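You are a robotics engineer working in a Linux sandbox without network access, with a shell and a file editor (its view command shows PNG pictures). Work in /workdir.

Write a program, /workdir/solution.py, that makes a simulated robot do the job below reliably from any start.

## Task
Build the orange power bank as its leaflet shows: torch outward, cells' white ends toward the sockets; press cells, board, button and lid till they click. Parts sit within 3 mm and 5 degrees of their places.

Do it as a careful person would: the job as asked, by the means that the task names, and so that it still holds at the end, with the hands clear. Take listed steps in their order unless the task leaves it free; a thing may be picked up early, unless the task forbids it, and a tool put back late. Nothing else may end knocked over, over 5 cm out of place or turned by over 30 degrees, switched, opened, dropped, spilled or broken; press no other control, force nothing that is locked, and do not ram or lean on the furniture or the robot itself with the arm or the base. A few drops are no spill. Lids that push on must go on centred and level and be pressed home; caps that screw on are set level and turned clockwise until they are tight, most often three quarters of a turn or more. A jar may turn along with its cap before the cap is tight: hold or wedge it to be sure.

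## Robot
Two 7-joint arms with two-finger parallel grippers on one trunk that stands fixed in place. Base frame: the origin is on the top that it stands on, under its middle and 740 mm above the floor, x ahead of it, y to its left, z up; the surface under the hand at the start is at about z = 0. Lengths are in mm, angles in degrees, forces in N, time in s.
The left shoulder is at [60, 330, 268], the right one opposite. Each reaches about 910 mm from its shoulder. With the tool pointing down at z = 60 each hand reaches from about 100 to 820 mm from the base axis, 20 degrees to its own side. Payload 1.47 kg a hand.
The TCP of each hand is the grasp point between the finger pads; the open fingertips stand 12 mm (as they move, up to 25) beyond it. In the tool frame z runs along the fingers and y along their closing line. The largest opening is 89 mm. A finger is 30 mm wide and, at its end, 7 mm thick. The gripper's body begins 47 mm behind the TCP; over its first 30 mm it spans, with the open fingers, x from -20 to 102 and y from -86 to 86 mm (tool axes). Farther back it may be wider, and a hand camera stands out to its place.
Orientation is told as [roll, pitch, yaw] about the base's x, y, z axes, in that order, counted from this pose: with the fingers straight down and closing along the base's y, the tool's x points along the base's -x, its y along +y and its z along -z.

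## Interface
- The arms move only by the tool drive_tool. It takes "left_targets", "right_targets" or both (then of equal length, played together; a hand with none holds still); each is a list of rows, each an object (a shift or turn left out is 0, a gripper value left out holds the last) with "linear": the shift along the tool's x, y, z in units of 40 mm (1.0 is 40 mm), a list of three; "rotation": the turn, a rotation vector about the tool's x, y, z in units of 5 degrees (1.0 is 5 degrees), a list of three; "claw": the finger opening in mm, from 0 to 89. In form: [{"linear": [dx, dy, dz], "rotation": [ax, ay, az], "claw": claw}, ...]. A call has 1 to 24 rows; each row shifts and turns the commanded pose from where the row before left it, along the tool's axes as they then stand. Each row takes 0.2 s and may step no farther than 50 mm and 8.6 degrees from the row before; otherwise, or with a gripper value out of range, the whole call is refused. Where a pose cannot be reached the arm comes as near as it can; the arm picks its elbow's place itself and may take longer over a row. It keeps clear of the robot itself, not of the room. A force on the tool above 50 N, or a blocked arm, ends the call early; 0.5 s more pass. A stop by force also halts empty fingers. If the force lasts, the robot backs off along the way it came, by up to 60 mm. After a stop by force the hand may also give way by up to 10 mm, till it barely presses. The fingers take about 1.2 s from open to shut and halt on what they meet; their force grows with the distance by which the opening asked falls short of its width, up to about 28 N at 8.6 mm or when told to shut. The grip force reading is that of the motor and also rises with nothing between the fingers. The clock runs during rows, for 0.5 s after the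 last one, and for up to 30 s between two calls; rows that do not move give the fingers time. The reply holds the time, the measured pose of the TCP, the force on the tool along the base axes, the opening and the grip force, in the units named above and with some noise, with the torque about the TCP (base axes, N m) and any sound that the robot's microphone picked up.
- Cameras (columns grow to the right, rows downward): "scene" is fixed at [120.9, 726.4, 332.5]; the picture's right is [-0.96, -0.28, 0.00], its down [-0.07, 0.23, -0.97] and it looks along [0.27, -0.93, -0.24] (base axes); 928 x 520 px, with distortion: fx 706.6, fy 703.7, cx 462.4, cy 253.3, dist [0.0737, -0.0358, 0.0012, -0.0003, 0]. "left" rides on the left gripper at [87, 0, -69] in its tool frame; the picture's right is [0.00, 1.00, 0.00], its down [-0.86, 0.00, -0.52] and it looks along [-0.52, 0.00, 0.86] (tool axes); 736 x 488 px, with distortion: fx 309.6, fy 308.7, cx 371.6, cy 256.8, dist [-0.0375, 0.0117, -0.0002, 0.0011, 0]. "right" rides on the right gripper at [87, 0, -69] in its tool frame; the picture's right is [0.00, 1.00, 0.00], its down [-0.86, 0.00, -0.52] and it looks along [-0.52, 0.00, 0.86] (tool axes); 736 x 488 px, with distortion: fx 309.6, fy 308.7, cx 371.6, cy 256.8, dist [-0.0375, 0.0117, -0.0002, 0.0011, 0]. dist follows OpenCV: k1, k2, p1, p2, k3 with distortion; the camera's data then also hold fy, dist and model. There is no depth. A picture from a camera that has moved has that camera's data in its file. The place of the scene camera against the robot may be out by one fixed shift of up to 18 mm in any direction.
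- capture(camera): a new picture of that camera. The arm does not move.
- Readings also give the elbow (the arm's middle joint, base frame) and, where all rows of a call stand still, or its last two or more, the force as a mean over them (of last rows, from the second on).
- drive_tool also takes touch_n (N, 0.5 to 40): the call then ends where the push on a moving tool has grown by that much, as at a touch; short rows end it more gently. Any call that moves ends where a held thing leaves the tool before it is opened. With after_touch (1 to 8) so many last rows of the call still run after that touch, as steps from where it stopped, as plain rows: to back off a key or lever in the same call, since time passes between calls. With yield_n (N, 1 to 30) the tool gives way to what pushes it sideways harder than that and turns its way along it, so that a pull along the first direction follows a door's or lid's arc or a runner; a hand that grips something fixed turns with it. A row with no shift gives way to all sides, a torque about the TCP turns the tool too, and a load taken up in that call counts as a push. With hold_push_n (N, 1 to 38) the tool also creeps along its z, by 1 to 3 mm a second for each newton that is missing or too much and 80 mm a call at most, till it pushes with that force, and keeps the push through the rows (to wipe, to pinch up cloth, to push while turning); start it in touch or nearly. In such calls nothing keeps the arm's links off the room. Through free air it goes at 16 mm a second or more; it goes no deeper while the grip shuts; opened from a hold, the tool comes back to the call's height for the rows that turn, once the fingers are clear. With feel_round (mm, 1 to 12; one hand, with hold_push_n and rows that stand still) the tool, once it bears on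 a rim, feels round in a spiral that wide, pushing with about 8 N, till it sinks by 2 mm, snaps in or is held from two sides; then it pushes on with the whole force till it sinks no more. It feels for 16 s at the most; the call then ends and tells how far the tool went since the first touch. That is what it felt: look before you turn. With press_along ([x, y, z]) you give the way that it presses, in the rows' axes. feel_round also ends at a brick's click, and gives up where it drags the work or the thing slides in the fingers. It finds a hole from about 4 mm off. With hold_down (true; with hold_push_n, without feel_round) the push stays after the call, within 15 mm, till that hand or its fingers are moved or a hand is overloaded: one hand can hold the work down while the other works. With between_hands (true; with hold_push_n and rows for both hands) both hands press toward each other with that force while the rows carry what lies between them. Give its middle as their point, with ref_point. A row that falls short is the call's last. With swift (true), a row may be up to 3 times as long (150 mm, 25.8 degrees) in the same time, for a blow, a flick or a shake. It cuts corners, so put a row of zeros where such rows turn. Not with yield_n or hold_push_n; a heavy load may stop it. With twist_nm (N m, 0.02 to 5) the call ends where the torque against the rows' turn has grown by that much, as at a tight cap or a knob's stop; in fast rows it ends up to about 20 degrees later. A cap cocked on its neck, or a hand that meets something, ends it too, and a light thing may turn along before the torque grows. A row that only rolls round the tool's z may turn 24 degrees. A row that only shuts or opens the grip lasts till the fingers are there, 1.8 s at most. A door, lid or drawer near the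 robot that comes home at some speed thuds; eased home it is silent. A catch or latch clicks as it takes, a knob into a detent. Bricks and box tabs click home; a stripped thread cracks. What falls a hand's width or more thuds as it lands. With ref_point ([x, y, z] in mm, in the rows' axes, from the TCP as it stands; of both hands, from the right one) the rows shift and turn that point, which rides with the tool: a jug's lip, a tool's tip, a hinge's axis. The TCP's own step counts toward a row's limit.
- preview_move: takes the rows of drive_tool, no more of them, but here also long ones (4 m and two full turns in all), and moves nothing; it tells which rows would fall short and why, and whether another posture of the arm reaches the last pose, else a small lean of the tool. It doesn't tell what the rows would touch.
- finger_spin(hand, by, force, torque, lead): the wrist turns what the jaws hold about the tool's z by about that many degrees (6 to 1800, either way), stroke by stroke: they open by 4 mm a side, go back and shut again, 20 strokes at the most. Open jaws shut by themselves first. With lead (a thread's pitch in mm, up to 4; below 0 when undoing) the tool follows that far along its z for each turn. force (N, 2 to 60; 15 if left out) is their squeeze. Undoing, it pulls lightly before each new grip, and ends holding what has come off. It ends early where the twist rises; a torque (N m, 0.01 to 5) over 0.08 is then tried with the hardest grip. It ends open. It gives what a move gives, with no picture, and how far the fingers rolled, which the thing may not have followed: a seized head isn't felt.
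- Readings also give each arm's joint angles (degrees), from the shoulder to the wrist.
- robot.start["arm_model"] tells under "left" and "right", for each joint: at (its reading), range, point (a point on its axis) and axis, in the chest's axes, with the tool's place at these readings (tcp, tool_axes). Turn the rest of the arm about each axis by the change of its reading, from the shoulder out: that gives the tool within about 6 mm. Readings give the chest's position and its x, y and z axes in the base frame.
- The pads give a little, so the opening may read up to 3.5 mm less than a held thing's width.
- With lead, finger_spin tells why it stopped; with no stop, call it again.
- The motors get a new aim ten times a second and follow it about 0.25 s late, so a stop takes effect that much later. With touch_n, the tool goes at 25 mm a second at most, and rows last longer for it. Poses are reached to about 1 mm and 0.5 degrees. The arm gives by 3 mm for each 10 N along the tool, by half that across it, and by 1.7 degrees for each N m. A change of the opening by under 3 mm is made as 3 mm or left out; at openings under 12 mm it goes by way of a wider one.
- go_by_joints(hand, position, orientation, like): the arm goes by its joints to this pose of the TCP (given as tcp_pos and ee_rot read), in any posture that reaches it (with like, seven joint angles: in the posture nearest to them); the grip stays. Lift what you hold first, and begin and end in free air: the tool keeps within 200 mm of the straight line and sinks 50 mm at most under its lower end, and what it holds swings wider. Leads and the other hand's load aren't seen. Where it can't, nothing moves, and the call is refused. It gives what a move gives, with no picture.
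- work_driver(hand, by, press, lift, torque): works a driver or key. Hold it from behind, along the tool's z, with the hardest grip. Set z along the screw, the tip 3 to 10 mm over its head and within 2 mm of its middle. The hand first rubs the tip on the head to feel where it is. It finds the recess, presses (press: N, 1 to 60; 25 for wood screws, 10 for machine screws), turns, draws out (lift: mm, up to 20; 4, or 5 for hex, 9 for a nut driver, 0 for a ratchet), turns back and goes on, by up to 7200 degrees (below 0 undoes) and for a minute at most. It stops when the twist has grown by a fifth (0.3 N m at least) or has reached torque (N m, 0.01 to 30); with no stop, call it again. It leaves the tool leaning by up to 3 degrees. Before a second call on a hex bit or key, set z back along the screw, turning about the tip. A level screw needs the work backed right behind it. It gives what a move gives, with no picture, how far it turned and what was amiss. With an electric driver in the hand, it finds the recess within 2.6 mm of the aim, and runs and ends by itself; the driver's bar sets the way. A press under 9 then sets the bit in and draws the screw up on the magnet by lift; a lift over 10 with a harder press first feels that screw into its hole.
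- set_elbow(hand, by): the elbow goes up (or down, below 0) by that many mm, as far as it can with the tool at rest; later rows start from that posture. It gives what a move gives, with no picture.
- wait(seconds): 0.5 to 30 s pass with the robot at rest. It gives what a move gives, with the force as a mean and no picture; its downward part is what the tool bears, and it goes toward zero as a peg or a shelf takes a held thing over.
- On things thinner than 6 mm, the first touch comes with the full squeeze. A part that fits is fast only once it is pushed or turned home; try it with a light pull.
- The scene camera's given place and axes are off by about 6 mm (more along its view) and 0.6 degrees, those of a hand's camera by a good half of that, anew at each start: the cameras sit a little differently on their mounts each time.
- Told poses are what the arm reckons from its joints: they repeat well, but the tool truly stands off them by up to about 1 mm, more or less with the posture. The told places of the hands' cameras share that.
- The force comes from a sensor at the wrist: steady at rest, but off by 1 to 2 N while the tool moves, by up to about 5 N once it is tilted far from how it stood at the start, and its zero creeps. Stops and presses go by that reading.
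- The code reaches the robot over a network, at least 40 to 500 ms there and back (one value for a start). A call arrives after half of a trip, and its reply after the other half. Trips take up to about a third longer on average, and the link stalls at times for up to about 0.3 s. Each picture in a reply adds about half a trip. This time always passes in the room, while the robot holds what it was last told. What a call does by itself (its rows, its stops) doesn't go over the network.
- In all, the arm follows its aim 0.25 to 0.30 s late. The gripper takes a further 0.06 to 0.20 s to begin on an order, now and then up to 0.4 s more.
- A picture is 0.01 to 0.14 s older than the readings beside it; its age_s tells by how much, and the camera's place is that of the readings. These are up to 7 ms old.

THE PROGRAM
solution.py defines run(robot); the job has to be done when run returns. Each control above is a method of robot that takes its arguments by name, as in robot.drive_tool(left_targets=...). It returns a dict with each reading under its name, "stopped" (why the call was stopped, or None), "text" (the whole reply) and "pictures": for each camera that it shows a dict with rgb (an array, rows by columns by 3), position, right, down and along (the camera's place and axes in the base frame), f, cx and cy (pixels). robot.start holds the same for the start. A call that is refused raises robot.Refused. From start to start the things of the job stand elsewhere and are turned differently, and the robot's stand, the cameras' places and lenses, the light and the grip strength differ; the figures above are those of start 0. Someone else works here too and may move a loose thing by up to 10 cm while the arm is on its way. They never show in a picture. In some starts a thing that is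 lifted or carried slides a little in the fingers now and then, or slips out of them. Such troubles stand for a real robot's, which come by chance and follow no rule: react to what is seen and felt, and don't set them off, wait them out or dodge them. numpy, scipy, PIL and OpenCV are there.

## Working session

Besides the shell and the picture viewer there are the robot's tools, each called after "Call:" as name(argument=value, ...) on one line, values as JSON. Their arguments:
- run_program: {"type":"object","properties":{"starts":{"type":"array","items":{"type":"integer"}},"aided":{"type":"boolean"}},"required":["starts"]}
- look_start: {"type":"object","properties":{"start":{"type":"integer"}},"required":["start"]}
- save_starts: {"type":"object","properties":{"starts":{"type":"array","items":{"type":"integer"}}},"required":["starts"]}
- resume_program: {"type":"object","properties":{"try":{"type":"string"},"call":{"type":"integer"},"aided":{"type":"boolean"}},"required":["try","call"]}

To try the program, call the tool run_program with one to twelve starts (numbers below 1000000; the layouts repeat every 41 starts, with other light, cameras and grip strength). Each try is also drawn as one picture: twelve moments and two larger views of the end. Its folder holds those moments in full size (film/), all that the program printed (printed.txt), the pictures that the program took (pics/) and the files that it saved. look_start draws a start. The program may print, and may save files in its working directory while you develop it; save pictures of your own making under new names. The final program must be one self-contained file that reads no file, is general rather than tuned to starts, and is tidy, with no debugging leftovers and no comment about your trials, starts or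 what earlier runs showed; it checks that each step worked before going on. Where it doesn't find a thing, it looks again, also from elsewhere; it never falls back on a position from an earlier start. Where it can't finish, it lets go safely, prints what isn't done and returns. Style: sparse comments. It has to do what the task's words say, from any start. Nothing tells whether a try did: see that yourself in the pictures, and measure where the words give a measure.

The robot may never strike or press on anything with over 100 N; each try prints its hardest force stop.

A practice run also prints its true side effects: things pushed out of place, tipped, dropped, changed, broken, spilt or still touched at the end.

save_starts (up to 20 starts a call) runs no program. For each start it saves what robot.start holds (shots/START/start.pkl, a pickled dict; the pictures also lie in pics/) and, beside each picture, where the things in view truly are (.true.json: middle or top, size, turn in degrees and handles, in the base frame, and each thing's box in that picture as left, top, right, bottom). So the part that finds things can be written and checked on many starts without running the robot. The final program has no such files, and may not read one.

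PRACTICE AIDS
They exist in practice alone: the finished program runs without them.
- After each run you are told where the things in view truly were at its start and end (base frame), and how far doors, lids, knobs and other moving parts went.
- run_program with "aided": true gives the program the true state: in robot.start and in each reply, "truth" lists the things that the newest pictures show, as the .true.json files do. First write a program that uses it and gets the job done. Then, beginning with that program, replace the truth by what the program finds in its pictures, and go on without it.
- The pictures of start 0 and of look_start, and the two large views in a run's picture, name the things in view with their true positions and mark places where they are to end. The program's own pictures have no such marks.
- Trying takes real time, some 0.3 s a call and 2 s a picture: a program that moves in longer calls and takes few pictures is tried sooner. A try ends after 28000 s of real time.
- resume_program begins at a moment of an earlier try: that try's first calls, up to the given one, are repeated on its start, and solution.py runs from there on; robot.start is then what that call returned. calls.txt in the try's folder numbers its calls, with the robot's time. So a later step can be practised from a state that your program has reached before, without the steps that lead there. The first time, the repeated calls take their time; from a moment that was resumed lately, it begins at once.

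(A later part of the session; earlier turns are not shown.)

```bash
cd /workdir; cat src/b_arms.py
```

```text
# ---------------------------------------------------------------- moving

def other(hand):
    return HANDS[hand == "left"]


class Arms:
    """Moves one hand at a time and keeps the newest readings."""

    def __init__(self, robot, room):
        self.robot, self.room = robot, room
        self.state = robot.start
        self.rng = np.random.default_rng(0)
        self.aim = {hand: self.pose(hand) for hand in HANDS}
        self.load = None
        self.clicks = 0

    def pose(self, hand):
        rot = Rotation.from_euler("xyz", self.state[hand + "_ee_rot"], degrees=True).as_matrix()
        return frame(self.state[hand + "_tcp_pos"], rot @ TOOL_DOWN)

    def joints(self, hand):
        return np.array(self.state[hand + "_joint angles"], float)

    def width(self, hand):
        return self.state[hand + "_width"]

    def force(self, hand):
        return np.array(self.state[hand + "_ft_force"], float)

    def bulk(self, hand):
        return finger_balls(self.width(hand)) + (self.load.balls() if self.load and self.load.hand == hand else [])

    def read(self, reply):
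        self.state = reply
        self.clicks += sum(line.count("snap") + line.count("click") for line in reply["text"].splitlines() if "heard" in line)
        if self.load and self.load.gone(self.width(self.load.hand), reply[self.load.hand + "_grasp_force"]):
            load, self.load = self.load, None
            self.aim[load.hand] = self.pose(load.hand)
            raise Slipped(load.thing.part, self.aim[load.hand] @ load.offset)

    def drive(self, hand, rows, **options):
        """Plays rows; returns why they were stopped, if they were."""
        for i in range(0, len(rows), 24):
            self.read(self.robot.drive_tool(**{hand + "_targets": rows[i:i + 24]}, **options))
            if self.state["stopped"]:
                self.aim[hand] = self.pose(hand)
                break
            for row in rows[i:i + 24]:
                self.aim[hand] = self.aim[hand] @ twist(np.r_[40 * np.array(row.get("linear", (0, 0, 0))),
                                                              5 * np.array(row.get("rotation", (0, 0, 0)))])
        return self.state["stopped"]

    def rows(self, start, goal, stride):
        shift = goal[:3, 3] - start[:3, 3]
        turn = untwist(inv(start) @ goal)[3:]
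        count = max(1, int(np.ceil(max(norm(shift) / stride, norm(turn) / 6))))
        axes = [start[:3, :3] @ twist(np.r_[0, 0, 0, turn * i / count])[:3, :3] for i in range(count)]
        return [{"linear": (shift @ R / count / 40).tolist(), "rotation": (turn / count / 5).tolist()} for R in axes]

    def line(self, hand, goal, stride=15.0, rest=0, **options):
        start = self.aim[hand]
        stopped = self.drive(hand, self.rows(start, goal, stride) + [{}] * rest, **options)
        if stopped and "row's line" in self.state["text"]:
            way = unit(goal[:3, 3] - start[:3, 3])
            self.aim[hand] = frame(way * (way @ (self.pose(hand) - start)[:3, 3])) @ start
        return stopped

    def open_line(self, hand, *goals):
        """Whether the arm can go straight to these poses in turn, clear of the room and of the robot."""
        Q, rows = self.joints(hand), []
        for start, goal in zip((self.aim[hand],) + goals, goals):
            step = untwist(inv(start) @ goal)
            for part in (0.34, 0.67, 1.0):
                Q, ok = follow(hand, Q, start @ twist(part * step))
                if not ok[0] or self.room.clearance(hand, Q, self.joints(other(hand)), self.bulk(hand))[0] < 2:
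                    return False
            rows += self.rows(start, goal, 15.0)
        return "short" not in self.robot.preview_move(**{hand + "_targets": rows[:24]})["text"]

    def stray(self, hand, goal):
        """How far the tool stands beside a goal, along the tool's x and y."""
        return (((self.pose(hand) - goal)[:3, 3] * [1, 1, 0]) @ goal[:3, :3])[:2]

    def rise(self, hand):
        """Lifts a low hand straight up into free air."""
        lack = 45 - lowest(hand, self.joints(hand), self.bulk(hand))[0]
        if lack > 12:
            self.line(hand, raised(self.aim[hand], lack), 6)

    def claw(self, hand, opening):
        if abs(self.width(hand) - opening) > 1.5:
            self.drive(hand, [{"claw": float(opening)}, {}, {}])

    def off(self, hand, q):
        """How far the forearm and the hand stand from where these joint angles would put them."""
        centres, _, links = body(hand, [self.joints(hand), q])
        return norm(centres[0] - centres[1])[links > 2].max()

    def travel(self, hand, goal):
        """Goes to a set of joint angles through free air."""
        barred = []
        for _ in range(6):
            if self.off(hand, goal) < 4:
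                return
            way = find_way(self.room, hand, self.joints(hand), goal, self.joints(other(hand)), self.bulk(hand), self.rng, barred)
            if way is None:
                break
            for a, b in zip(way, way[1:]):
                if not all(self.by_joints(hand, q) for q in in_stretches(hand, a, b)):
                    barred.append((a, b))
                    break
            else:
                return
        raise Barred("no clear way for the %s arm" % hand)

    def by_joints(self, hand, q, splits=3):
        T = tool_at(hand, q)
        angles = Rotation.from_matrix(T[:3, :3] @ TOOL_DOWN).as_euler("xyz", degrees=True)
        try:
            self.read(self.robot.go_by_joints(hand=hand, position=T[:3, 3].tolist(), orientation=angles.tolist(), like=q.tolist()))
        except self.robot.Refused:
            return splits > 0 and all(self.by_joints(hand, p, splits - 1) for p in ((self.joints(hand) + q) / 2, q))
        self.aim[hand] = self.pose(hand) if self.state["stopped"] else T
        return not self.state["stopped"] and (np.abs(self.joints(hand) - q).max() < 15 or self.off(hand, q) < 15)
```

```bash
cd /workdir; cat src/d_parts.py
```

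```text
# ---------------------------------------------------------------- parts (x runs from the torch to the sockets)

RIM, FLOOR, PEDESTAL = 11.35, 2.25, 9.1
SLOTS = {"torch plate": -90.45, "contact plate": -16.82, "socket plate": 90.45}
BAYS = (-53.05, 19.45)
LANE = 11.12
CELL_RADIUS, BUTTON_X, BOARD_X = 9.25, 63.07, 71.57
LEAN = 15  # of the hand, to lay a cell in beside its neighbour
STEEP = 57  # of the hand, to take a lying part so that it can be stood up
SIDES = (-1, 1)


def tip_of(opening):
    """How far the fingertips stand beyond the TCP."""
    return np.sqrt(55 ** 2 - (opening / 2 - 9) ** 2) - 30.04


FINGER_SEAT = twist(np.array([0.42, 0.05, -0.55, 0.06, -0.57, 0.02]))


@functools.lru_cache(40)
def finger_shape(opening):
    tip, half = tip_of(opening), opening / 2 + 0.15
    solids, links = [], []
    for s in SIDES:
        solids += [slab((tip - 38.3, tip - 0.3), (-15.1, 15.1), 4.1, (s * half, s * (half + 1.75)), 1, "black", 3),
                   slab((tip - 40, tip), (-16, 16), 3.1, (s * (half + 1.75), s * (half + 6.75)), 1, "black", 3),
                   box((-7.6, 7.6), (s * (half + 6.75), s * (half + 13.85)), (tip - 10.65, tip - 60), "black")]
        links += [box((-20, 18.5), (s * (half + 3), s * (half + 30)), (tip - 38, tip - 80)),
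                  box((-20, 18.5), (s * (half - 1), s * (half + 45)), (tip - 46, tip - 80))]
    return Shape(solids, 1.5, links)


def shell_shape():
    inner = (-20.75, 20.75)
    solids = [box((-94, 94), inner, (0, FLOOR)), box((55.05, 86.1), (-15, 15), (0, PEDESTAL))]
    for s in SIDES:
        solids += [box((-94, 94), (s * 20.75, s * 23.2), (0, RIM)), box((s * 92.2, s * 94), inner, (0, 5.2))]
        solids += [box((t * 92.2, t * 94), (s * 18.1, s * 20.75), (0, RIM)) for t in SIDES]
        y, z = s * 11.35, (1, FLOOR + 0.12)
        for plus, minus in ((-31, -77.15), (41.5, -4.65)):
            solids += [box((plus - 6.55, plus + 6.55), (y - 1.3, y + 1.3), z, "ink"),
                       box((plus - 1.3, plus + 1.3), (y - 6.55, y + 6.55), z, "ink"),
                       box((minus - 4.27, minus + 4.27), (y - 1.3, y + 1.3), z, "ink")]
    ribs = (((-88.7, -86.1), RIM), ((-20, -18.5), 10), ((-15.13, -13.6), 10), ((52.5, 55.05), RIM), ((86.1, 88.7), PEDESTAL))
    solids += [box(x, inner, (0, top)) for x, top in ribs]
    solids += [box(x, (-1.5, 1.5), (0, RIM)) for x in ((-86.1, -20), (-13.6, 52.5))]
    tabs = [box(x, (s * 6, s * 16), (4, 16)) for x in ((-86.4, -85.6), (52.2, 53.2)) for s in SIDES]
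    return Shape(solids, 2.5, tabs)


def lid_shape():
    solids = [box((-94, 94), (-23.2, 23.2), (12.6, 15)), drum(6.88, (14, 15.1), 2, "ink", (BUTTON_X, 0))]
    for s in SIDES:
        solids += [box((-94, 94), (s * 20.75, s * 23.2), (0, 12.6)), box((s * 92.2, s * 94), (-18.1, 18.1), (9, 12.6))]
        solids += [box((t * 92.2, t * 94), (s * 18.1, s * 20.75), (0, 12.6)) for t in SIDES]
    return Shape(solids, 2.0)


def plate_shape(paint):
    return Shape([Solid([(-20.27, 0), (20.27, 0), (20.27, 19.1), (18.37, 21), (-18.37, 21), (-20.27, 19.1)], -1.24, 1.24, 0, paint)], 1.0)


SHAPES = {
    "shell": shell_shape(), "lid": lid_shape(),
    "torch plate": plate_shape("white"), "contact plate": plate_shape("blue"), "socket plate": plate_shape("black"),
    "cell": Shape([drum(CELL_RADIUS, (-32, 21.2), 0, "green"), drum(CELL_RADIUS + 0.1, (21.2, 32), 0, "white")], 1.5),
    "board": Shape([box((-15.5, 13.6), (-19.5, 19.5), (0, 1.55), "red"), box((-12.05, -4.95), (-3.5, 3.5), (1, 3.6), "ink"),
                    box((-12.9, -6.2), (9.15, 15.8), (1, 5.5), "ink")]
                   + [box((0.1, 15), (s * 2.46, s * 15.5), (1.5, 8.2), "ink") for s in SIDES], 1.0),
    "button": Shape([drum(6.1, (0, 13.5), 2, "yellow")], 1.5),
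    "pad": Shape([box((-32, 32), (-19.5, 19.5), (0, 3), "grey")], 1.5),
    "cell rest": Shape([box((-30, 30), (-75, 75), (0, 4), "white")], 3.0, [box((s * 20, s * 27), (-69, 69), (0, 6.5)) for s in SIDES]),
    "plate rest": Shape([box((-52, 52), (-26, 26), (0, 4), "grey")]
                        + [box((x - 4, x + 4), (-23, 23), (0, 10), "grey") for x in (-38, 0, 38)], 3.0),
    "board rest": Shape([box((-24, 24), (-28, 28), (0, 3), "white"), box((-12, 12), (-15, 15), (0, 12.5), "white")], 3.0),
    "pad rest": Shape([box((-35, 35), (-52, 52), (0, 3), "white")]
                      + [box((-29, 29), (y - 14, y + 14), (0, 12.5), "white") for y in (-31, 31)], 3.0),
    "arm base": Shape([drum(65, (0, 14), 2, "white"), drum(54, (0, 300), 2, "white")], 50.0),
    "mast": Shape([drum(54, (0, 70), 2, "grey")], 50.0),
}

# A part that has fallen over is a kind of its own, with z up. It is righted, or brought a step nearer to that,
# by a turn that takes its -x end down; a part that is let go short of level drops the rest of the way.
HALF_TURN = flat(0, 0, 0, 180)
PLATE_LAID = frame((-10.5, 0, 1.24), turn_about(1, 90))
Fallen = collections.namedtuple("Fallen", "part laid turn marks")
FALLEN = {
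    "lying torch plate": Fallen("torch plate", PLATE_LAID, 90, [drum(6.3, (2, 2.6), 2, "ink", (3, 0)), drum(4.6, (2, 2.9), 2, "yellow", (3, 0))]),
    "prone torch plate": Fallen("torch plate", PLATE_LAID @ HALF_TURN, 90, []),
    "lying contact plate": Fallen("contact plate", PLATE_LAID, 90, [box((-2.3, 7.6), (s * 6.1, s * 16.1), (2, 2.6), "ink") for s in SIDES]),
    "lying socket plate": Fallen("socket plate", PLATE_LAID, 90, [box((-2, 4.2), (s * 2.2, s * 15.7), (2, 2.6), "ink") for s in SIDES]),
    "prone board": Fallen("board", frame((0, 0, 8.2), turn_about(1, 180)), 108, []),
    "lying button": Fallen("button", frame((-6.75, 0, 6.1), turn_about(1, 90)), 78, []),
    "upturned button": Fallen("button", frame((0, 0, 13.5), turn_about(1, 180)), 66, []),
}
SHAPES.update((kind, Shape([solid.moved(f.laid) for solid in SHAPES[f.part].solids] + f.marks, 1.0)) for kind, f in FALLEN.items())
ROUND_TOPPED = Shape([drum(radius, span, 0, "yellow", (0, 6.1)) for radius, span in ((6.1, (-6.75, 5.6)), (5.1, (5.6, 6.75)))], 0.7)
ON_END = frame((0, 10.5, 20.27), turn_about(0, 90))


# ---------------------------------------------------------------- grasps

class Grasp:
    """The tool's pose in a part's frame. Those that are not direct serve only to bring a part to a better spot.

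    With a probe, the fingers go up to that much deeper, till they touch what the part lies on."""

    def __init__(self, width, tips, yaw, shift=0.0, lean=0.0, direct=True, price=0.0, probe=0.0, aside=0.0):
        corner = 12.5 * abs(np.sin(np.radians(lean)))
        self.tips = frame((shift, 0, tips + corner)) @ down(0, 0, 0, yaw) @ frame((aside, 0, 0), turn_about(1, lean))
        self.pose = self.tips @ frame((0, 0, -tip_of(width)))
        self.width, self.direct, self.probe = width, direct, probe
        self.price = price + abs(lean) + 0.04 * lean ** 2


def grasps_of(kind):
    ways, leans = (0, 180), (0, -12, 12, -24, 24)
    if kind in SLOTS:
        return [Grasp(2.5, tips - abs(lean) / 20, yaw, 0, lean, price=10 * (tips - 11)) for tips in (11, 14) for yaw in (-90, 90) for lean in leans]
    if kind == "lying button":
        return [Grasp(12.2, 2.8, 0, -4, STEEP)] + [
            Grasp(width, 2, yaw + way, 0, lean, False, abs(aside), 0, aside + 6 * np.sign(lean))
            for width, yaw in ((12.2, 0), (13.5, 90)) for way in ways for lean in leans for aside in ((0, 4 * np.sign(lean)) if lean else (0, -9, 9))]
    if kind == "upturned button":
        return [Grasp(12.2, 2.8, 0, -6, STEEP)] + [Grasp(12.2, 5.5, yaw, 7.5, 0, False) for yaw in ways]
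    if kind in FALLEN:
        long, short, shift = (39, 30, 2.5) if kind == "prone board" else (40.5, 21, -1.5)
        return ([Grasp(long, 3.5, 0, shift, STEEP, probe=4.5)]
                + [Grasp(width, 2.8, yaw + way, 0, lean, False, abs(aside), 4.5, aside + 12.5 * np.sign(lean))
                   for width, yaw, reach in ((long, 0, 6), (short, 90, 14)) for way in ways
                   for lean in (0, -15, 15, -30, 30, 45) for aside in (0, -reach, reach)])
    if kind == "cell":
        return ([Grasp(18.5, -2.2, yaw, shift, 0, price=abs(shift)) for yaw in ways for shift in (0, -13, 13)]
                + [Grasp(18.5, -6, yaw, shift, lean, False, abs(shift)) for yaw in ways for shift in (0, -24, 24)
                   for lean in (0, -18, 18, -32, 32)]
                + [Grasp(64, -5, yaw, 0, lean, False, 10) for yaw in (-90, 90) for lean in (0, -25, 25)])
    if kind == "board":
        return ([Grasp(31, 3, yaw, -0.7, lean, lean == 0) for yaw in ways for lean in (0, -10, 10)]
                + [Grasp(31, 5, yaw, shift, 0, False, 20) for yaw in ways for shift in (-0.7, 11, 18)]
                + [Grasp(31, 2.5, yaw, 7.5, lean, False, 0, 0, 9 * np.sign(lean)) for yaw in ways for lean in (-20, 20, -32, 32)])
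    if kind == "button":
        return ([Grasp(12.2, 5.5, yaw, 7.5) for yaw in ways]
                + [Grasp(12.2, 2.5, 0, 0, lean, False) for lean in (0, -18, 18, -32, 32, 45)])
    if kind == "pad":
        return ([Grasp(39, -3 - abs(lean) / 20, 0, 0, lean) for lean in leans]
                + [Grasp(39, 2.8, 0, shift, 0, True, 60 + abs(shift), 5) for shift in (0, -14, 14)]
                + [Grasp(64, 2.8, 90, 0, 0, False, 70 + abs(aside), 5, aside) for aside in (0, -10, 10)])
    return ([Grasp(46.4, 3, yaw, shift, lean, price=abs(shift)) for yaw in ways for shift in (0, -30, 30) for lean in leans]
            + [Grasp(46.4, tips, yaw, shift, 0, False, abs(shift) + 4 * tips) for tips in (6, 10) for yaw in ways
               for shift in (0, -50, 50, -72, 72) if kind == "lid"])


POINTING = [Grasp(0, 0, yaw, 0, lean) for lean in (0, -12, 12, -24, 24) for yaw in (0, 180)]


def twins_of(kind):
    """Turns that leave a part looking the same, each with a price."""
    if kind == "cell":
        return [(frame(rot=turn_about(0, a)), 2 * abs(a)) for a in (0, -8, 8, -LEAN, LEAN)]
    turns = range(0, 360, 30) if kind in ("button", "upturned button") else (0, 180) if kind == "pad" else (0,)
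    return [(flat(0, 0, 0, a), 0) for a in turns]


class Thing:
    """A stray thing may lean on others. Sure is the weight of what has shown which way round it lies."""

    def __init__(self, kind, pose, stray=False, sure=0.05):
        self.kind, self.pose, self.stray, self.sure, self.shape = kind, pose, stray, sure, SHAPES[kind]
        self.part = FALLEN[kind].part if kind in FALLEN else kind

    def play(self, shift, height, turn):
        """How far off the pose may be, along and about its own axes."""
        half = np.ptp(self.shape.corners, axis=0) / 2
        lean = np.minimum(3 * height, 100 * height / half[[1, 0]]) if self.stray else (0, 4 * (self.kind in SLOTS) + (self.kind == "cell"))
        spin = (0, 1, 1) if self.kind in ("cell", "lying button") else self.part != "button"
        return np.r_[shift, shift, height, np.maximum(np.r_[lean, turn] * spin, 0.02)]

    def foot(self, pose):
        """The middle of the edge that is lowest in this pose."""
        return self.shape.corners[np.argmin(apply(pose, self.shape.corners)[:, 2])] * [1, 0, 1]

    def standing(self):
        turn = frame(rot=turn_about(1, -FALLEN[self.kind].turn))
        return turn @ frame(-self.foot(turn))

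    def put_at(self, pose):
        """The thing as it is after it has been let go in this pose."""
        if self.kind not in FALLEN or tilt_of(pose) < 45:
            return Thing(self.kind, pose, sure=self.sure)
        thing = Thing(self.part, pose @ FALLEN[self.kind].laid)
        if self.kind == "upturned button":
            thing = Thing("lying button", thing.pose @ inv(FALLEN["lying button"].laid), sure=1)
        foot, yaw = thing.foot(thing.pose), np.degrees(np.arctan2(-thing.pose[0, 1], thing.pose[1, 1]))
        thing.pose = flat(*apply(thing.pose, foot)[:2], 0, yaw) @ flat(-foot[0], 0)
        return thing


FIXTURES = [Thing("mast", flat(0, 0))] + [Thing("arm base", flat(*SHOULDER[hand][:2])) for hand in HANDS]


class Load:
    """A part in a hand; the offset is its pose in the tool's frame."""

    def __init__(self, hand, thing, grasp, offset, width):
        self.hand, self.thing, self.grasp, self.offset, self.width = hand, thing, grasp, offset, width

    def balls(self):
        corners = self.thing.shape.corners
        low, high = corners.min(0), corners.max(0)
        spots = [(x, y, low[2] + 4) for x in np.linspace(low[0] + 4, high[0] - 4, 4) for y in (low[1] + 4, high[1] - 4)]
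        return [(*p, 5) for p in apply(self.offset, spots)]

    def gone(self, width, grip):
        return width < self.width - min(4, 0.5 * self.width) or (width < self.width - 0.7 and grip < 1)


STEPS = ([(kind, flat(x, 0, FLOOR)) for kind, x in SLOTS.items()]
         + [("cell", flat(x, s * LANE, FLOOR + CELL_RADIUS + 0.2)) for x in BAYS for s in SIDES]
         + [("board", flat(BOARD_X, 0, PEDESTAL)), ("button", flat(BUTTON_X, 0, PEDESTAL + 3.6))]
         + [("pad", flat(x, 0, FLOOR + 2 * CELL_RADIUS + 0.2)) for x in BAYS] + [("lid", flat(0, 0, RIM))])
MISTAKES = {"shell": [HALF_TURN], "cell": [flat(-10.8, 0, 0, 180)]}  # poses that look much alike from afar
RESTING = {"cell": CELL_RADIUS}
RACK = {"torch plate": flat(-38, 0, 4), "contact plate": flat(0, 0, 4), "socket plate": flat(38, 0, 4)}
PRESS_SPOTS = {"cell": [(x, 0, CELL_RADIUS) for x in (0, 0, 1, 12, -12)], "board": [(x, 0, 8.2) for x in (0, -8, 4)],
               "button": [(0, 0, 13.5)] * 2, "lid": [(x, 0, 15) for x in (0, -45, 35)]}

# entry: height over its seat at which a part meets the shell. proud: how far it may stand up when let go.
# slide: the least shift in the fingers that the camera can tell. leeway: how far off it may lie before it is pressed.
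Manner = collections.namedtuple("Manner", "entry proud slide leeway nudges")
ROUND_ABOUT = [(0, 0), (0, 0), (1.2, 0), (-1.2, 0), (0, 1.2), (0, -1.2), (2.4, 0), (-2.4, 0)]
ALONG_SLOT = [(0, 0), (0, 3), (0, -3), (0, 0), (0, 6), (0, -6)]
ALONG_BAY = [(0, 0), (1.3, 0), (-1.3, 0), (2.8, 0), (-2.8, 0), (0, 0)]
MANNERS = {kind: Manner(RIM - FLOOR + 2, 5, 3, 3, ALONG_SLOT) for kind in SLOTS}
MANNERS.update(cell=Manner(RIM - FLOOR, 5.5, 2, 4, ALONG_BAY), board=Manner(3.5, 3.3, 2.2, 2.2, ROUND_ABOUT),
               button=Manner(2, 3.5, 2.5, 2.3, ROUND_ABOUT), pad=Manner(1, 4, np.inf, 2, ROUND_ABOUT),
               lid=Manner(14.5, 2.6, 0.8, 2.5, ROUND_ABOUT))
```

```bash
cd /workdir; sed -n 1,360p src/f_job.py
```

```text
# ---------------------------------------------------------------- the job

HOVER = 42.0
SURVEYS = [(340, [(290, 320), (290, 120), (320, 520)]), (270, [(200, 480), (370, 400), (200, 250), (370, 170)])]
SQUEEZE = {"pad": 4.5}
SIDE_VIEWS = [(-55, 42), (-25, 45), (10, 45), (-55, 0), (35, 0)]
LID_VIEWS = [(-10, 80), (-45, 76), (25, 76), (-10, 68), (-70, 68), (50, 68)]
Reach = collections.namedtuple("Reach", "cost pose posture opening lift")
NO_REACH = Reach(np.inf, None, None, None, None)
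Plan = collections.namedtuple("Plan", "cost hand thing grasp pick put")


def finger_room(tool, opening, things, heights=(0, 5, 10, 16)):
    """The least gap that the fingers keep to the table and to these things as they come down to a pose."""
    fingers = finger_shape(round(opening))
    points = apply(tool @ FINGER_SEAT, np.vstack([fingers.points[::2], fingers.hull[-32:]]))
    gap = points[:, 2].min()
    balls = BALLS[BALLS[:, 0] == 7]
    points = np.vstack([points + h * UP for h in heights] + [apply(tool, balls[:, 1:4])])
    radii = np.r_[np.zeros(len(points) - len(balls)), balls[:, 4] + 2]
    for thing in things:
        if norm(thing.pose[:2, 3] - tool[:2, 3]) < 240:
            gap = min(gap, (thing.shape.distance(apply(inv(thing.pose), points)) - radii).min())
    return gap


def least_lift(kind, tool, opening, things):
    """How far over its place a part has to be let go so that the fingers can open."""
    lifts = np.arange(0, 13.5 if kind == "cell" else 2.5, 0.5)
    return next((h for h in lifts if finger_room(raised(tool, h), opening, things, (0, 3)) > 0.3), np.inf)


def level(pose):
    return flat(*pose[:3, 3], yaw_of(pose))


class Builder(Arms):
    def __init__(self, robot):
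        start = robot.start
        shots = [Shot(start["pictures"][h], start[h + "_tcp_pos"], start[h + "_width"], NOMINAL_MOUNT) for h in HANDS]
        super().__init__(robot, Room(np.array(mat_corner(shots)) - [6, 0]))
        self.mount = {}
        self.hand = "left"
        self.shell = None
        self.todo = list(STEPS)
        self.loose, self.fitted, self.rests = [], [], {}
        self.lost, self.misread, self.barred = {}, [], []
        self.stale, self.clicks_before, self.fumbles = True, 0, 0

    def built(self):
        return [Thing(thing.kind, self.shell.pose @ thing.pose) for thing in self.fitted]

    def around(self, but=None):
        things = self.loose + list(self.rests.values()) + FIXTURES + [self.shell]
        return [thing for thing in things + (self.built() if but is not self.shell else []) if thing is not but]

    def held(self, shot):
        return [Thing(self.load.thing.kind, shot.tool @ self.load.offset)] if self.load else []

    # ------------------------------------------------------------ looking

    def look(self, hand):
        self.read(self.robot.wait(seconds=0.5))
        picture = self.robot.capture(camera=hand)["pictures"][hand]
        shot = Shot(picture, self.pose(hand)[:3, 3], self.width(hand), self.mount.get(hand, NOMINAL_MOUNT))
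        shot.blinds = [(finger_shape(round(shot.opening)), shot.tool @ FINGER_SEAT, 1.0)]
        return shot

    def calibrate(self, hand):
        """Finds how the camera sits on the hand from where it sees the fingers."""
        views = []
        for opening in (89, 50, 15):
            self.claw(hand, opening)
            shot = self.look(hand)
            shot.camera, shot.blinds = NOMINAL_MOUNT, []
            views.append((shot, finger_shape(shot.opening)))
        seat, _ = fit(views, FINGER_SEAT, [4, 3, 4, 0.4, 0.4, 0.4])
        seat, share = fit(views, seat, [1, 1, 1, 0.3, 0.3, 0.3], False)
        self.note("calibrated", hand, share, untwist(inv(FINGER_SEAT) @ seat))
        if share < 0.6:
            raise Trouble("the %s camera does not see its fingers" % hand)
        self.mount[hand] = FINGER_SEAT @ inv(seat) @ NOMINAL_MOUNT

    def view_from(self, x, y, height, hands=HANDS):
        """Pictures (one, or none if it is out of reach) from over this point of the table."""
        options = []
        for hand in [self.load.hand] if self.load else hands:
            for yaw, lean in itertools.product((0, 180, 90, -90), (28, 16)):
                tool = down(0, 0, 0, yaw) @ frame(rot=turn_about(1, lean))
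                camera = tool @ NOMINAL_MOUNT
                tool[:3, 3] = np.array([x, y, 0]) + camera[:3, 2] * height / camera[2, 2] - camera[:3, 3]
                cost, chain = choose_posture(self.room, hand, [tool], PARKED[other(hand)], self.bulk(hand), self.joints(hand), 4.0)
                if chain:
                    options.append((cost + 30 * (hand != self.hand) + 30 * (yaw % 180 != 0) - lean, hand, chain[0]))
        for _, hand, posture in sorted(options, key=lambda option: option[0])[:3]:
            try:
                self.go(hand, posture)
            except Barred:
                continue
            if not self.load:
                self.claw(hand, 0)
            shot = self.look(hand)
            return [shot.among(FIXTURES + self.held(shot), 2.0)]
        return []

    def wanted(self):
        """The parts still to be fitted that are not in a hand."""
        return collections.Counter(kind for kind, _ in self.todo) - collections.Counter([self.load.thing.part] if self.load else [])

    def lacking(self):
        return self.wanted() - collections.Counter(thing.part for thing in self.loose)

    def survey(self):
        """Looks the table over for the shell and for the parts that are still to be fitted."""
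        self.rise(self.hand)
        shots = []
        for part, side in itertools.product(set(self.lost) & set(self.wanted()), SIDES):
            shots += self.view_from(self.lost[part][0, 3], self.lost[part][1, 3] + 60 * side, 220)
        for height, spots in SURVEYS:
            for x, y in spots:
                shots += self.view_from(x, self.room.mat_right + y, height)
            for _ in range(2):
                gap = Chart(shots, self.room).gap()
                shots += [] if gap is None else self.view_from(min(gap[0], self.room.front - 110), gap[1], height)
            if self.shell is None:
                self.room = Room(np.array(mat_corner(shots)) - [5, 0])
            seen = self.take_stock(Chart(shots, self.room), thorough=height == SURVEYS[-1][0])
            self.note("stock", len(shots), int(seen), dict(self.lacking()))
            if seen and not self.lacking():
                break
        if self.shell is None:
            raise Trouble("the shell is not to be seen")
        self.stale = False

    def take_stock(self, chart, thorough):
        """Brings the things' poses up to date and tells whether the shell was seen."""
        wanted = self.wanted() - collections.Counter({part: 2 for part in self.lost if part not in ("cell", "lid")})
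        shells, self.loose = find_as_laid_out(chart, self.fitted, wanted, self.rests)
        self.shell = shells[0] if shells else self.shell
        if self.shell is None:
            return False
        for thing in self.loose:
            thing.stray = thing.part in self.lost
        for rest in self.rests.values() if self.lost else ():
            rest.pose = chart.follow(rest)
        for thing, placed in zip(list(self.fitted), self.built()):
            if thing.kind == "pad" and shells:
                pose, share = chart.measure("pad", placed.pose)
                self.note("padcheck", "pad", placed.pose, pose, share)
                if share < 0.45 or norm((pose - placed.pose)[:2, 3]) > 2.5:
                    self.fitted.remove(thing)
                    self.todo.insert(0, ("pad", thing.pose))
                    self.lost["pad"] = placed.pose
        for part in list(self.lacking().elements()):
            slots = [rest.pose @ RACK[part] for rest in self.rests.values() if rest.kind == "plate rest" and part in RACK]
            slots += [self.shell.pose @ seat for kind, seat in self.todo if kind == part and part in RACK]
            if thorough or part in self.lost:
                self.loose += chart.hunt(part, self.lost.get(part, self.shell.pose), self.around(), self.misread, slots)
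        return bool(shells)

    def side_looks(self, hand, shifts, count):
        """Pictures from beside the place where the hand hovers, one from each side at most."""
        home, shots, sides = self.aim[hand], [], set()
        ahead = unit(np.cross(home[:3, 1], -UP))
        for (along, across), side in itertools.product(shifts, SIDES):
            goal = frame(along * ahead + side * across * np.cross(-UP, ahead)) @ home
            if len(shots) < count and side not in sides and self.open_line(hand, goal):
                self.line(hand, goal, 25)
                shots.append(self.look(hand))
                self.line(hand, home, 25)
                sides.add(side)
        return shots

    def sight(self, hand, thing):
        """Measures a loose part from the hovering hand."""
        shots = self.side_looks(hand, SIDE_VIEWS, 1 + (thing.part in SLOTS or thing.stray)) + [self.look(hand)]
        shots = [shot.among(self.around(thing) + (self.built() if thing is self.shell else [])) for shot in shots]
        sigma = thing.play(3, 2 if thing.kind == "cell" or thing.stray else 1.5, 3)
        views = [(shot, thing.shape) for shot in shots]
        pose, share = fit(views, thing.pose, sigma)
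        self.note("sight", thing.kind, thing.pose, pose, share)
        rivals = []
        if thing.kind == "torch plate":
            self.note("lens", "", lens_glow(shots, pose), lens_glow(shots, pose @ HALF_TURN))
            rivals = [(pose @ HALF_TURN, lens_glow(shots, pose @ HALF_TURN) - lens_glow(shots, pose) - 0.08)]
        elif thing.kind == "lying button":
            misfits = [sum(outline_misfit(shot, ROUND_TOPPED, T) for shot in shots) for T in (pose, pose @ HALF_TURN)]
            thing.sure -= misfits[0] - misfits[1]
            rivals = [(pose @ HALF_TURN, -thing.sure)]
            thing.sure = abs(thing.sure) + 0.1
            self.note("ends", thing.kind, misfits[0], misfits[1])
        elif thing.part not in ("shell", "pad", "button") and thing.kind not in SLOTS:
            pattern = Pattern([Thing(thing.kind, np.eye(4))])
            merit = share + pattern.match(shots, pose) + 0.1 * (thing.kind not in FALLEN)
            fits = [fit(views, pose @ turn, sigma) for turn in [HALF_TURN] + MISTAKES.get(thing.kind, [])]
            rivals = [(turned, rival + pattern.match(shots, turned) - merit) for turned, rival in fits if rival > 0.5]
            self.note("way", thing.kind, merit, [round(lead, 2) for _, lead in rivals])
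        for turned, lead in rivals:
            if lead > 0:
                thing.pose = turned if thing.stray else level(turned)
                raise Barred("the %s lies the other way round" % thing.part)
        if share < (0.65 if thing.part == "button" else 0.5):
            raise Missing("the %s is not where it was" % thing.part)
        thing.pose = level(pose) if thing.kind in SLOTS or (thing.kind in FALLEN and tilt_of(pose) < 3.5) else pose

    def sight_shell(self, shots, doubt, cover=()):
        """Measures the shell; once it is full, together with the parts that stand out of it."""
        built = self.built()
        views = [(shot.among(built + self.held(shot) + list(cover), 1.0), self.shell.shape) for shot in shots]
        for thing, placed in zip(self.fitted, built):
            if len(built) > 10 and (thing.kind in SLOTS or thing.kind == "button"):
                others = [t for t in built if t is not placed] + [self.shell]
                shape = Shape([solid.moved(thing.pose) for solid in thing.shape.solids], 3.0)
                views += [(shot.among(others + self.held(shot), 0.4), shape) for shot in shots]
        pose, share = fit(views, self.shell.pose, [doubt, doubt, 0.8, 0.1, 0.1, doubt / 2])
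        for shift in (-6, 6) if share < 0.87 else ():
            rival, rival_share = fit(views, self.shell.pose @ flat(shift, 0), [3, 3, 0.8, 0.1, 0.1, 1.5])
            if rival_share > share + 0.06:
                pose, share = rival, rival_share
        self.note("shell", "", self.shell.pose, pose, share)
        if share < 0.6:
            raise Missing("the shell is not where it was")
        self.shell.pose = level(pose)

    def sight_load(self, shot):
        """Measures how the part sits between the fingers."""
        load = self.load
        guess = shot.tool @ load.offset
        closing = np.abs(load.offset[1, :3])
        for doubt in (1.5, 4):
            pose, share = fit([(shot, load.thing.shape)], guess, doubt * np.r_[1.02 - closing, 0.03 + 1.4 * closing])
            self.note("load", load.thing.kind, guess, pose, share)
            if share > 0.65:
                if norm(apply(pose, load.thing.shape.corners) - apply(guess, load.thing.shape.corners)).max() > MANNERS[load.thing.kind].slide:
                    load.offset = inv(shot.tool) @ pose
                    self.note("slid", load.thing.kind)
                return
        if share < 0.35 and load.thing.kind not in SLOTS:
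            raise Stuck("the %s sits badly in the fingers" % load.thing.kind)

    # ------------------------------------------------------------ planning

    def is_barred(self, hand, tool):
        return any(h == hand and norm(untwist(inv(T) @ tool)) < 6 for h, T in self.barred)

    def posture(self, hand, tool, opening, near):
        if self.is_barred(hand, tool):
            return np.inf, None
        cost, chain = choose_posture(self.room, hand, [raised(tool, HOVER), tool], PARKED[other(hand)], finger_balls(opening), near, 4.0)
        return cost, chain and chain[0]

    def reach_part(self, hand, thing, grasp):
        best, things = NO_REACH, self.around(thing)
        for twin, price in twins_of(thing.kind):
            pose = thing.pose @ twin
            tool = pose @ grasp.pose
            gap, opening = max((min(finger_room(tool, w, things), 3) + w / 100, w)
                               for w in (max(grasp.width + slack, 14) for slack in ((7,) if grasp.probe else (12, 6))))
            gap = min(gap, finger_room(tool, grasp.width, things, (0,)) + 1) if thing.stray else gap
            if price < best.cost and gap > 1.2 - 0.3 * grasp.probe:
                cost, posture = self.posture(hand, tool, opening, self.joints(hand))
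                cost += price + 8 * max(0, 3 - gap) + 80 * max(0, 1.2 - gap) + 120 * grasp.probe * max(0, abs(tool[2, 1]) - 0.05)
                if cost < best.cost:
                    best = Reach(cost, pose, posture, opening, 0)
        return best

    def reach_place(self, hand, places, thing, hold, width, near):
        """The easiest of some (pose, price) places for a part held with the tool at this pose in its frame."""
        best, opening, things = NO_REACH, max(width + 4.5, 12), self.around(thing)
        for pose, price in places:
            tool = pose @ hold
            lift = least_lift(thing.kind, tool, opening, things)
            price += 3 * lift + 14 * max(0, lift - 6.5)
            if price < best.cost:
                cost, posture = self.posture(hand, raised(tool, lift), opening, near)
                if cost + price < best.cost:
                    best = Reach(cost + price, pose, posture, opening, lift)
        return best

    def seats(self, kind, seat):
        return [(self.shell.pose @ seat @ twin, price) for twin, price in twins_of(kind)[:1 if kind == "button" else None]]

    def plan(self, things, places, direct=True):
        best = Plan(np.inf, *[None] * 5)
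        for grasp in sorted(grasps_of(things[0].kind), key=lambda g: g.price) if places else ():
            for hand, thing in itertools.product(HANDS, things):
                apart = self.shell.shape.distance(apply(inv(self.shell.pose) @ thing.pose, thing.shape.corners)).min()
                price = grasp.price + 15 * (hand != self.hand) + np.clip(apart, 0, 30)
                if price < best.cost and (grasp.direct or not direct):
                    pick = self.reach_part(hand, thing, grasp)
                    if price + pick.cost < best.cost:
                        put = self.reach_place(hand, places, thing, grasp.pose, grasp.width, pick.posture)
                        if price + pick.cost + put.cost < best.cost:
                            best = Plan(price + pick.cost + put.cost, hand, thing, grasp, pick, put)
        return best

    def is_free(self, thing, pose, gap):
        outline = apply(pose, thing.shape.points[::3])
        return (outline[:, 0].max() < self.room.front and outline[:, 1].min() > self.room.mat_right
                and all(t.shape.distance(apply(inv(t.pose), outline)).min() > gap for t in self.around(thing)))

    def free_spots(self, thing):
        """Places on the table, nearest to the shell first, where a part would lie well apart from all else."""
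        grid = level_grid(0, (200, self.room.front - 90), self.room.mat_right + np.array([100, 540]), 25).reshape(-1, 3)
        for x, y, _ in grid[np.argsort(norm(grid - self.shell.pose[:3, 3]))]:
            poses = [flat(x, y, RESTING.get(thing.kind, 0), yaw_of(self.shell.pose) + a) for a in (0, 180, 90, 270)]
            poses = [T for T in poses if self.is_free(thing, T, 24)]
            if poses:
                yield poses

    def is_handy(self, pose, limit=100):
        """Whether every seat can be reached with an upright hand if the shell stands like this."""
        for kind, seat in sorted(self.todo, key=lambda step: -abs(step[1][0, 3])):
            tools = [(hand, pose @ seat @ twin @ grasp.pose, grasp.width + 5) for hand in HANDS for grasp in grasps_of(kind)
                     for twin, price in twins_of(kind)[:2 if kind == "pad" else 1] if grasp.direct and grasp.price == 0]
            if not any(self.posture(hand, tool, opening, None)[0] < limit for hand, tool, opening in tools):
                return False
        return True

    def is_easy(self, thing):
        return any(self.reach_part(hand, thing, grasp).cost < 90 for grasp in grasps_of(thing.kind) if grasp.direct for hand in HANDS)

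    def order_lanes(self):
        """Leaves that lane of a bay for last over which the hand can lean more easily."""
        def effort(step):
            pose = self.shell.pose @ step[1] @ frame(rot=turn_about(0, -LEAN * np.sign(step[1][1, 3])))
            return min(self.posture(hand, pose @ grasp.pose, 23, None)[0] for hand in HANDS for grasp in grasps_of("cell") if grasp.direct)

        self.todo[:2] = sorted(self.todo[:2], key=effort, reverse=True)

    # ------------------------------------------------------------ handling

    def go(self, hand, posture):
        if np.abs(self.joints(other(hand)) - PARKED[other(hand)]).max() > 6:
            self.travel(other(hand), PARKED[other(hand)])
        self.hand = hand
        self.travel(hand, posture)
        if hand not in self.mount:
            self.calibrate(hand)

    def make_ready(self, hand, opening):
        if hand not in self.mount:
            self.view_from(330, self.room.mat_right + 280, 300, [hand])
        self.claw(hand, opening)

    def hover(self, hand, posture, tool):
        try:
            self.go(hand, posture)
            if not self.open_line(hand, tool):
                raise Barred("the %s hand cannot come down there" % hand)
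        except Barred:
            self.barred.append((hand, tool))
            raise

    def take(self, plan):
        hand, thing, grasp = plan.hand, plan.thing, plan.grasp
        thing.pose = plan.pick.pose
        self.make_ready(hand, plan.pick.opening)
```

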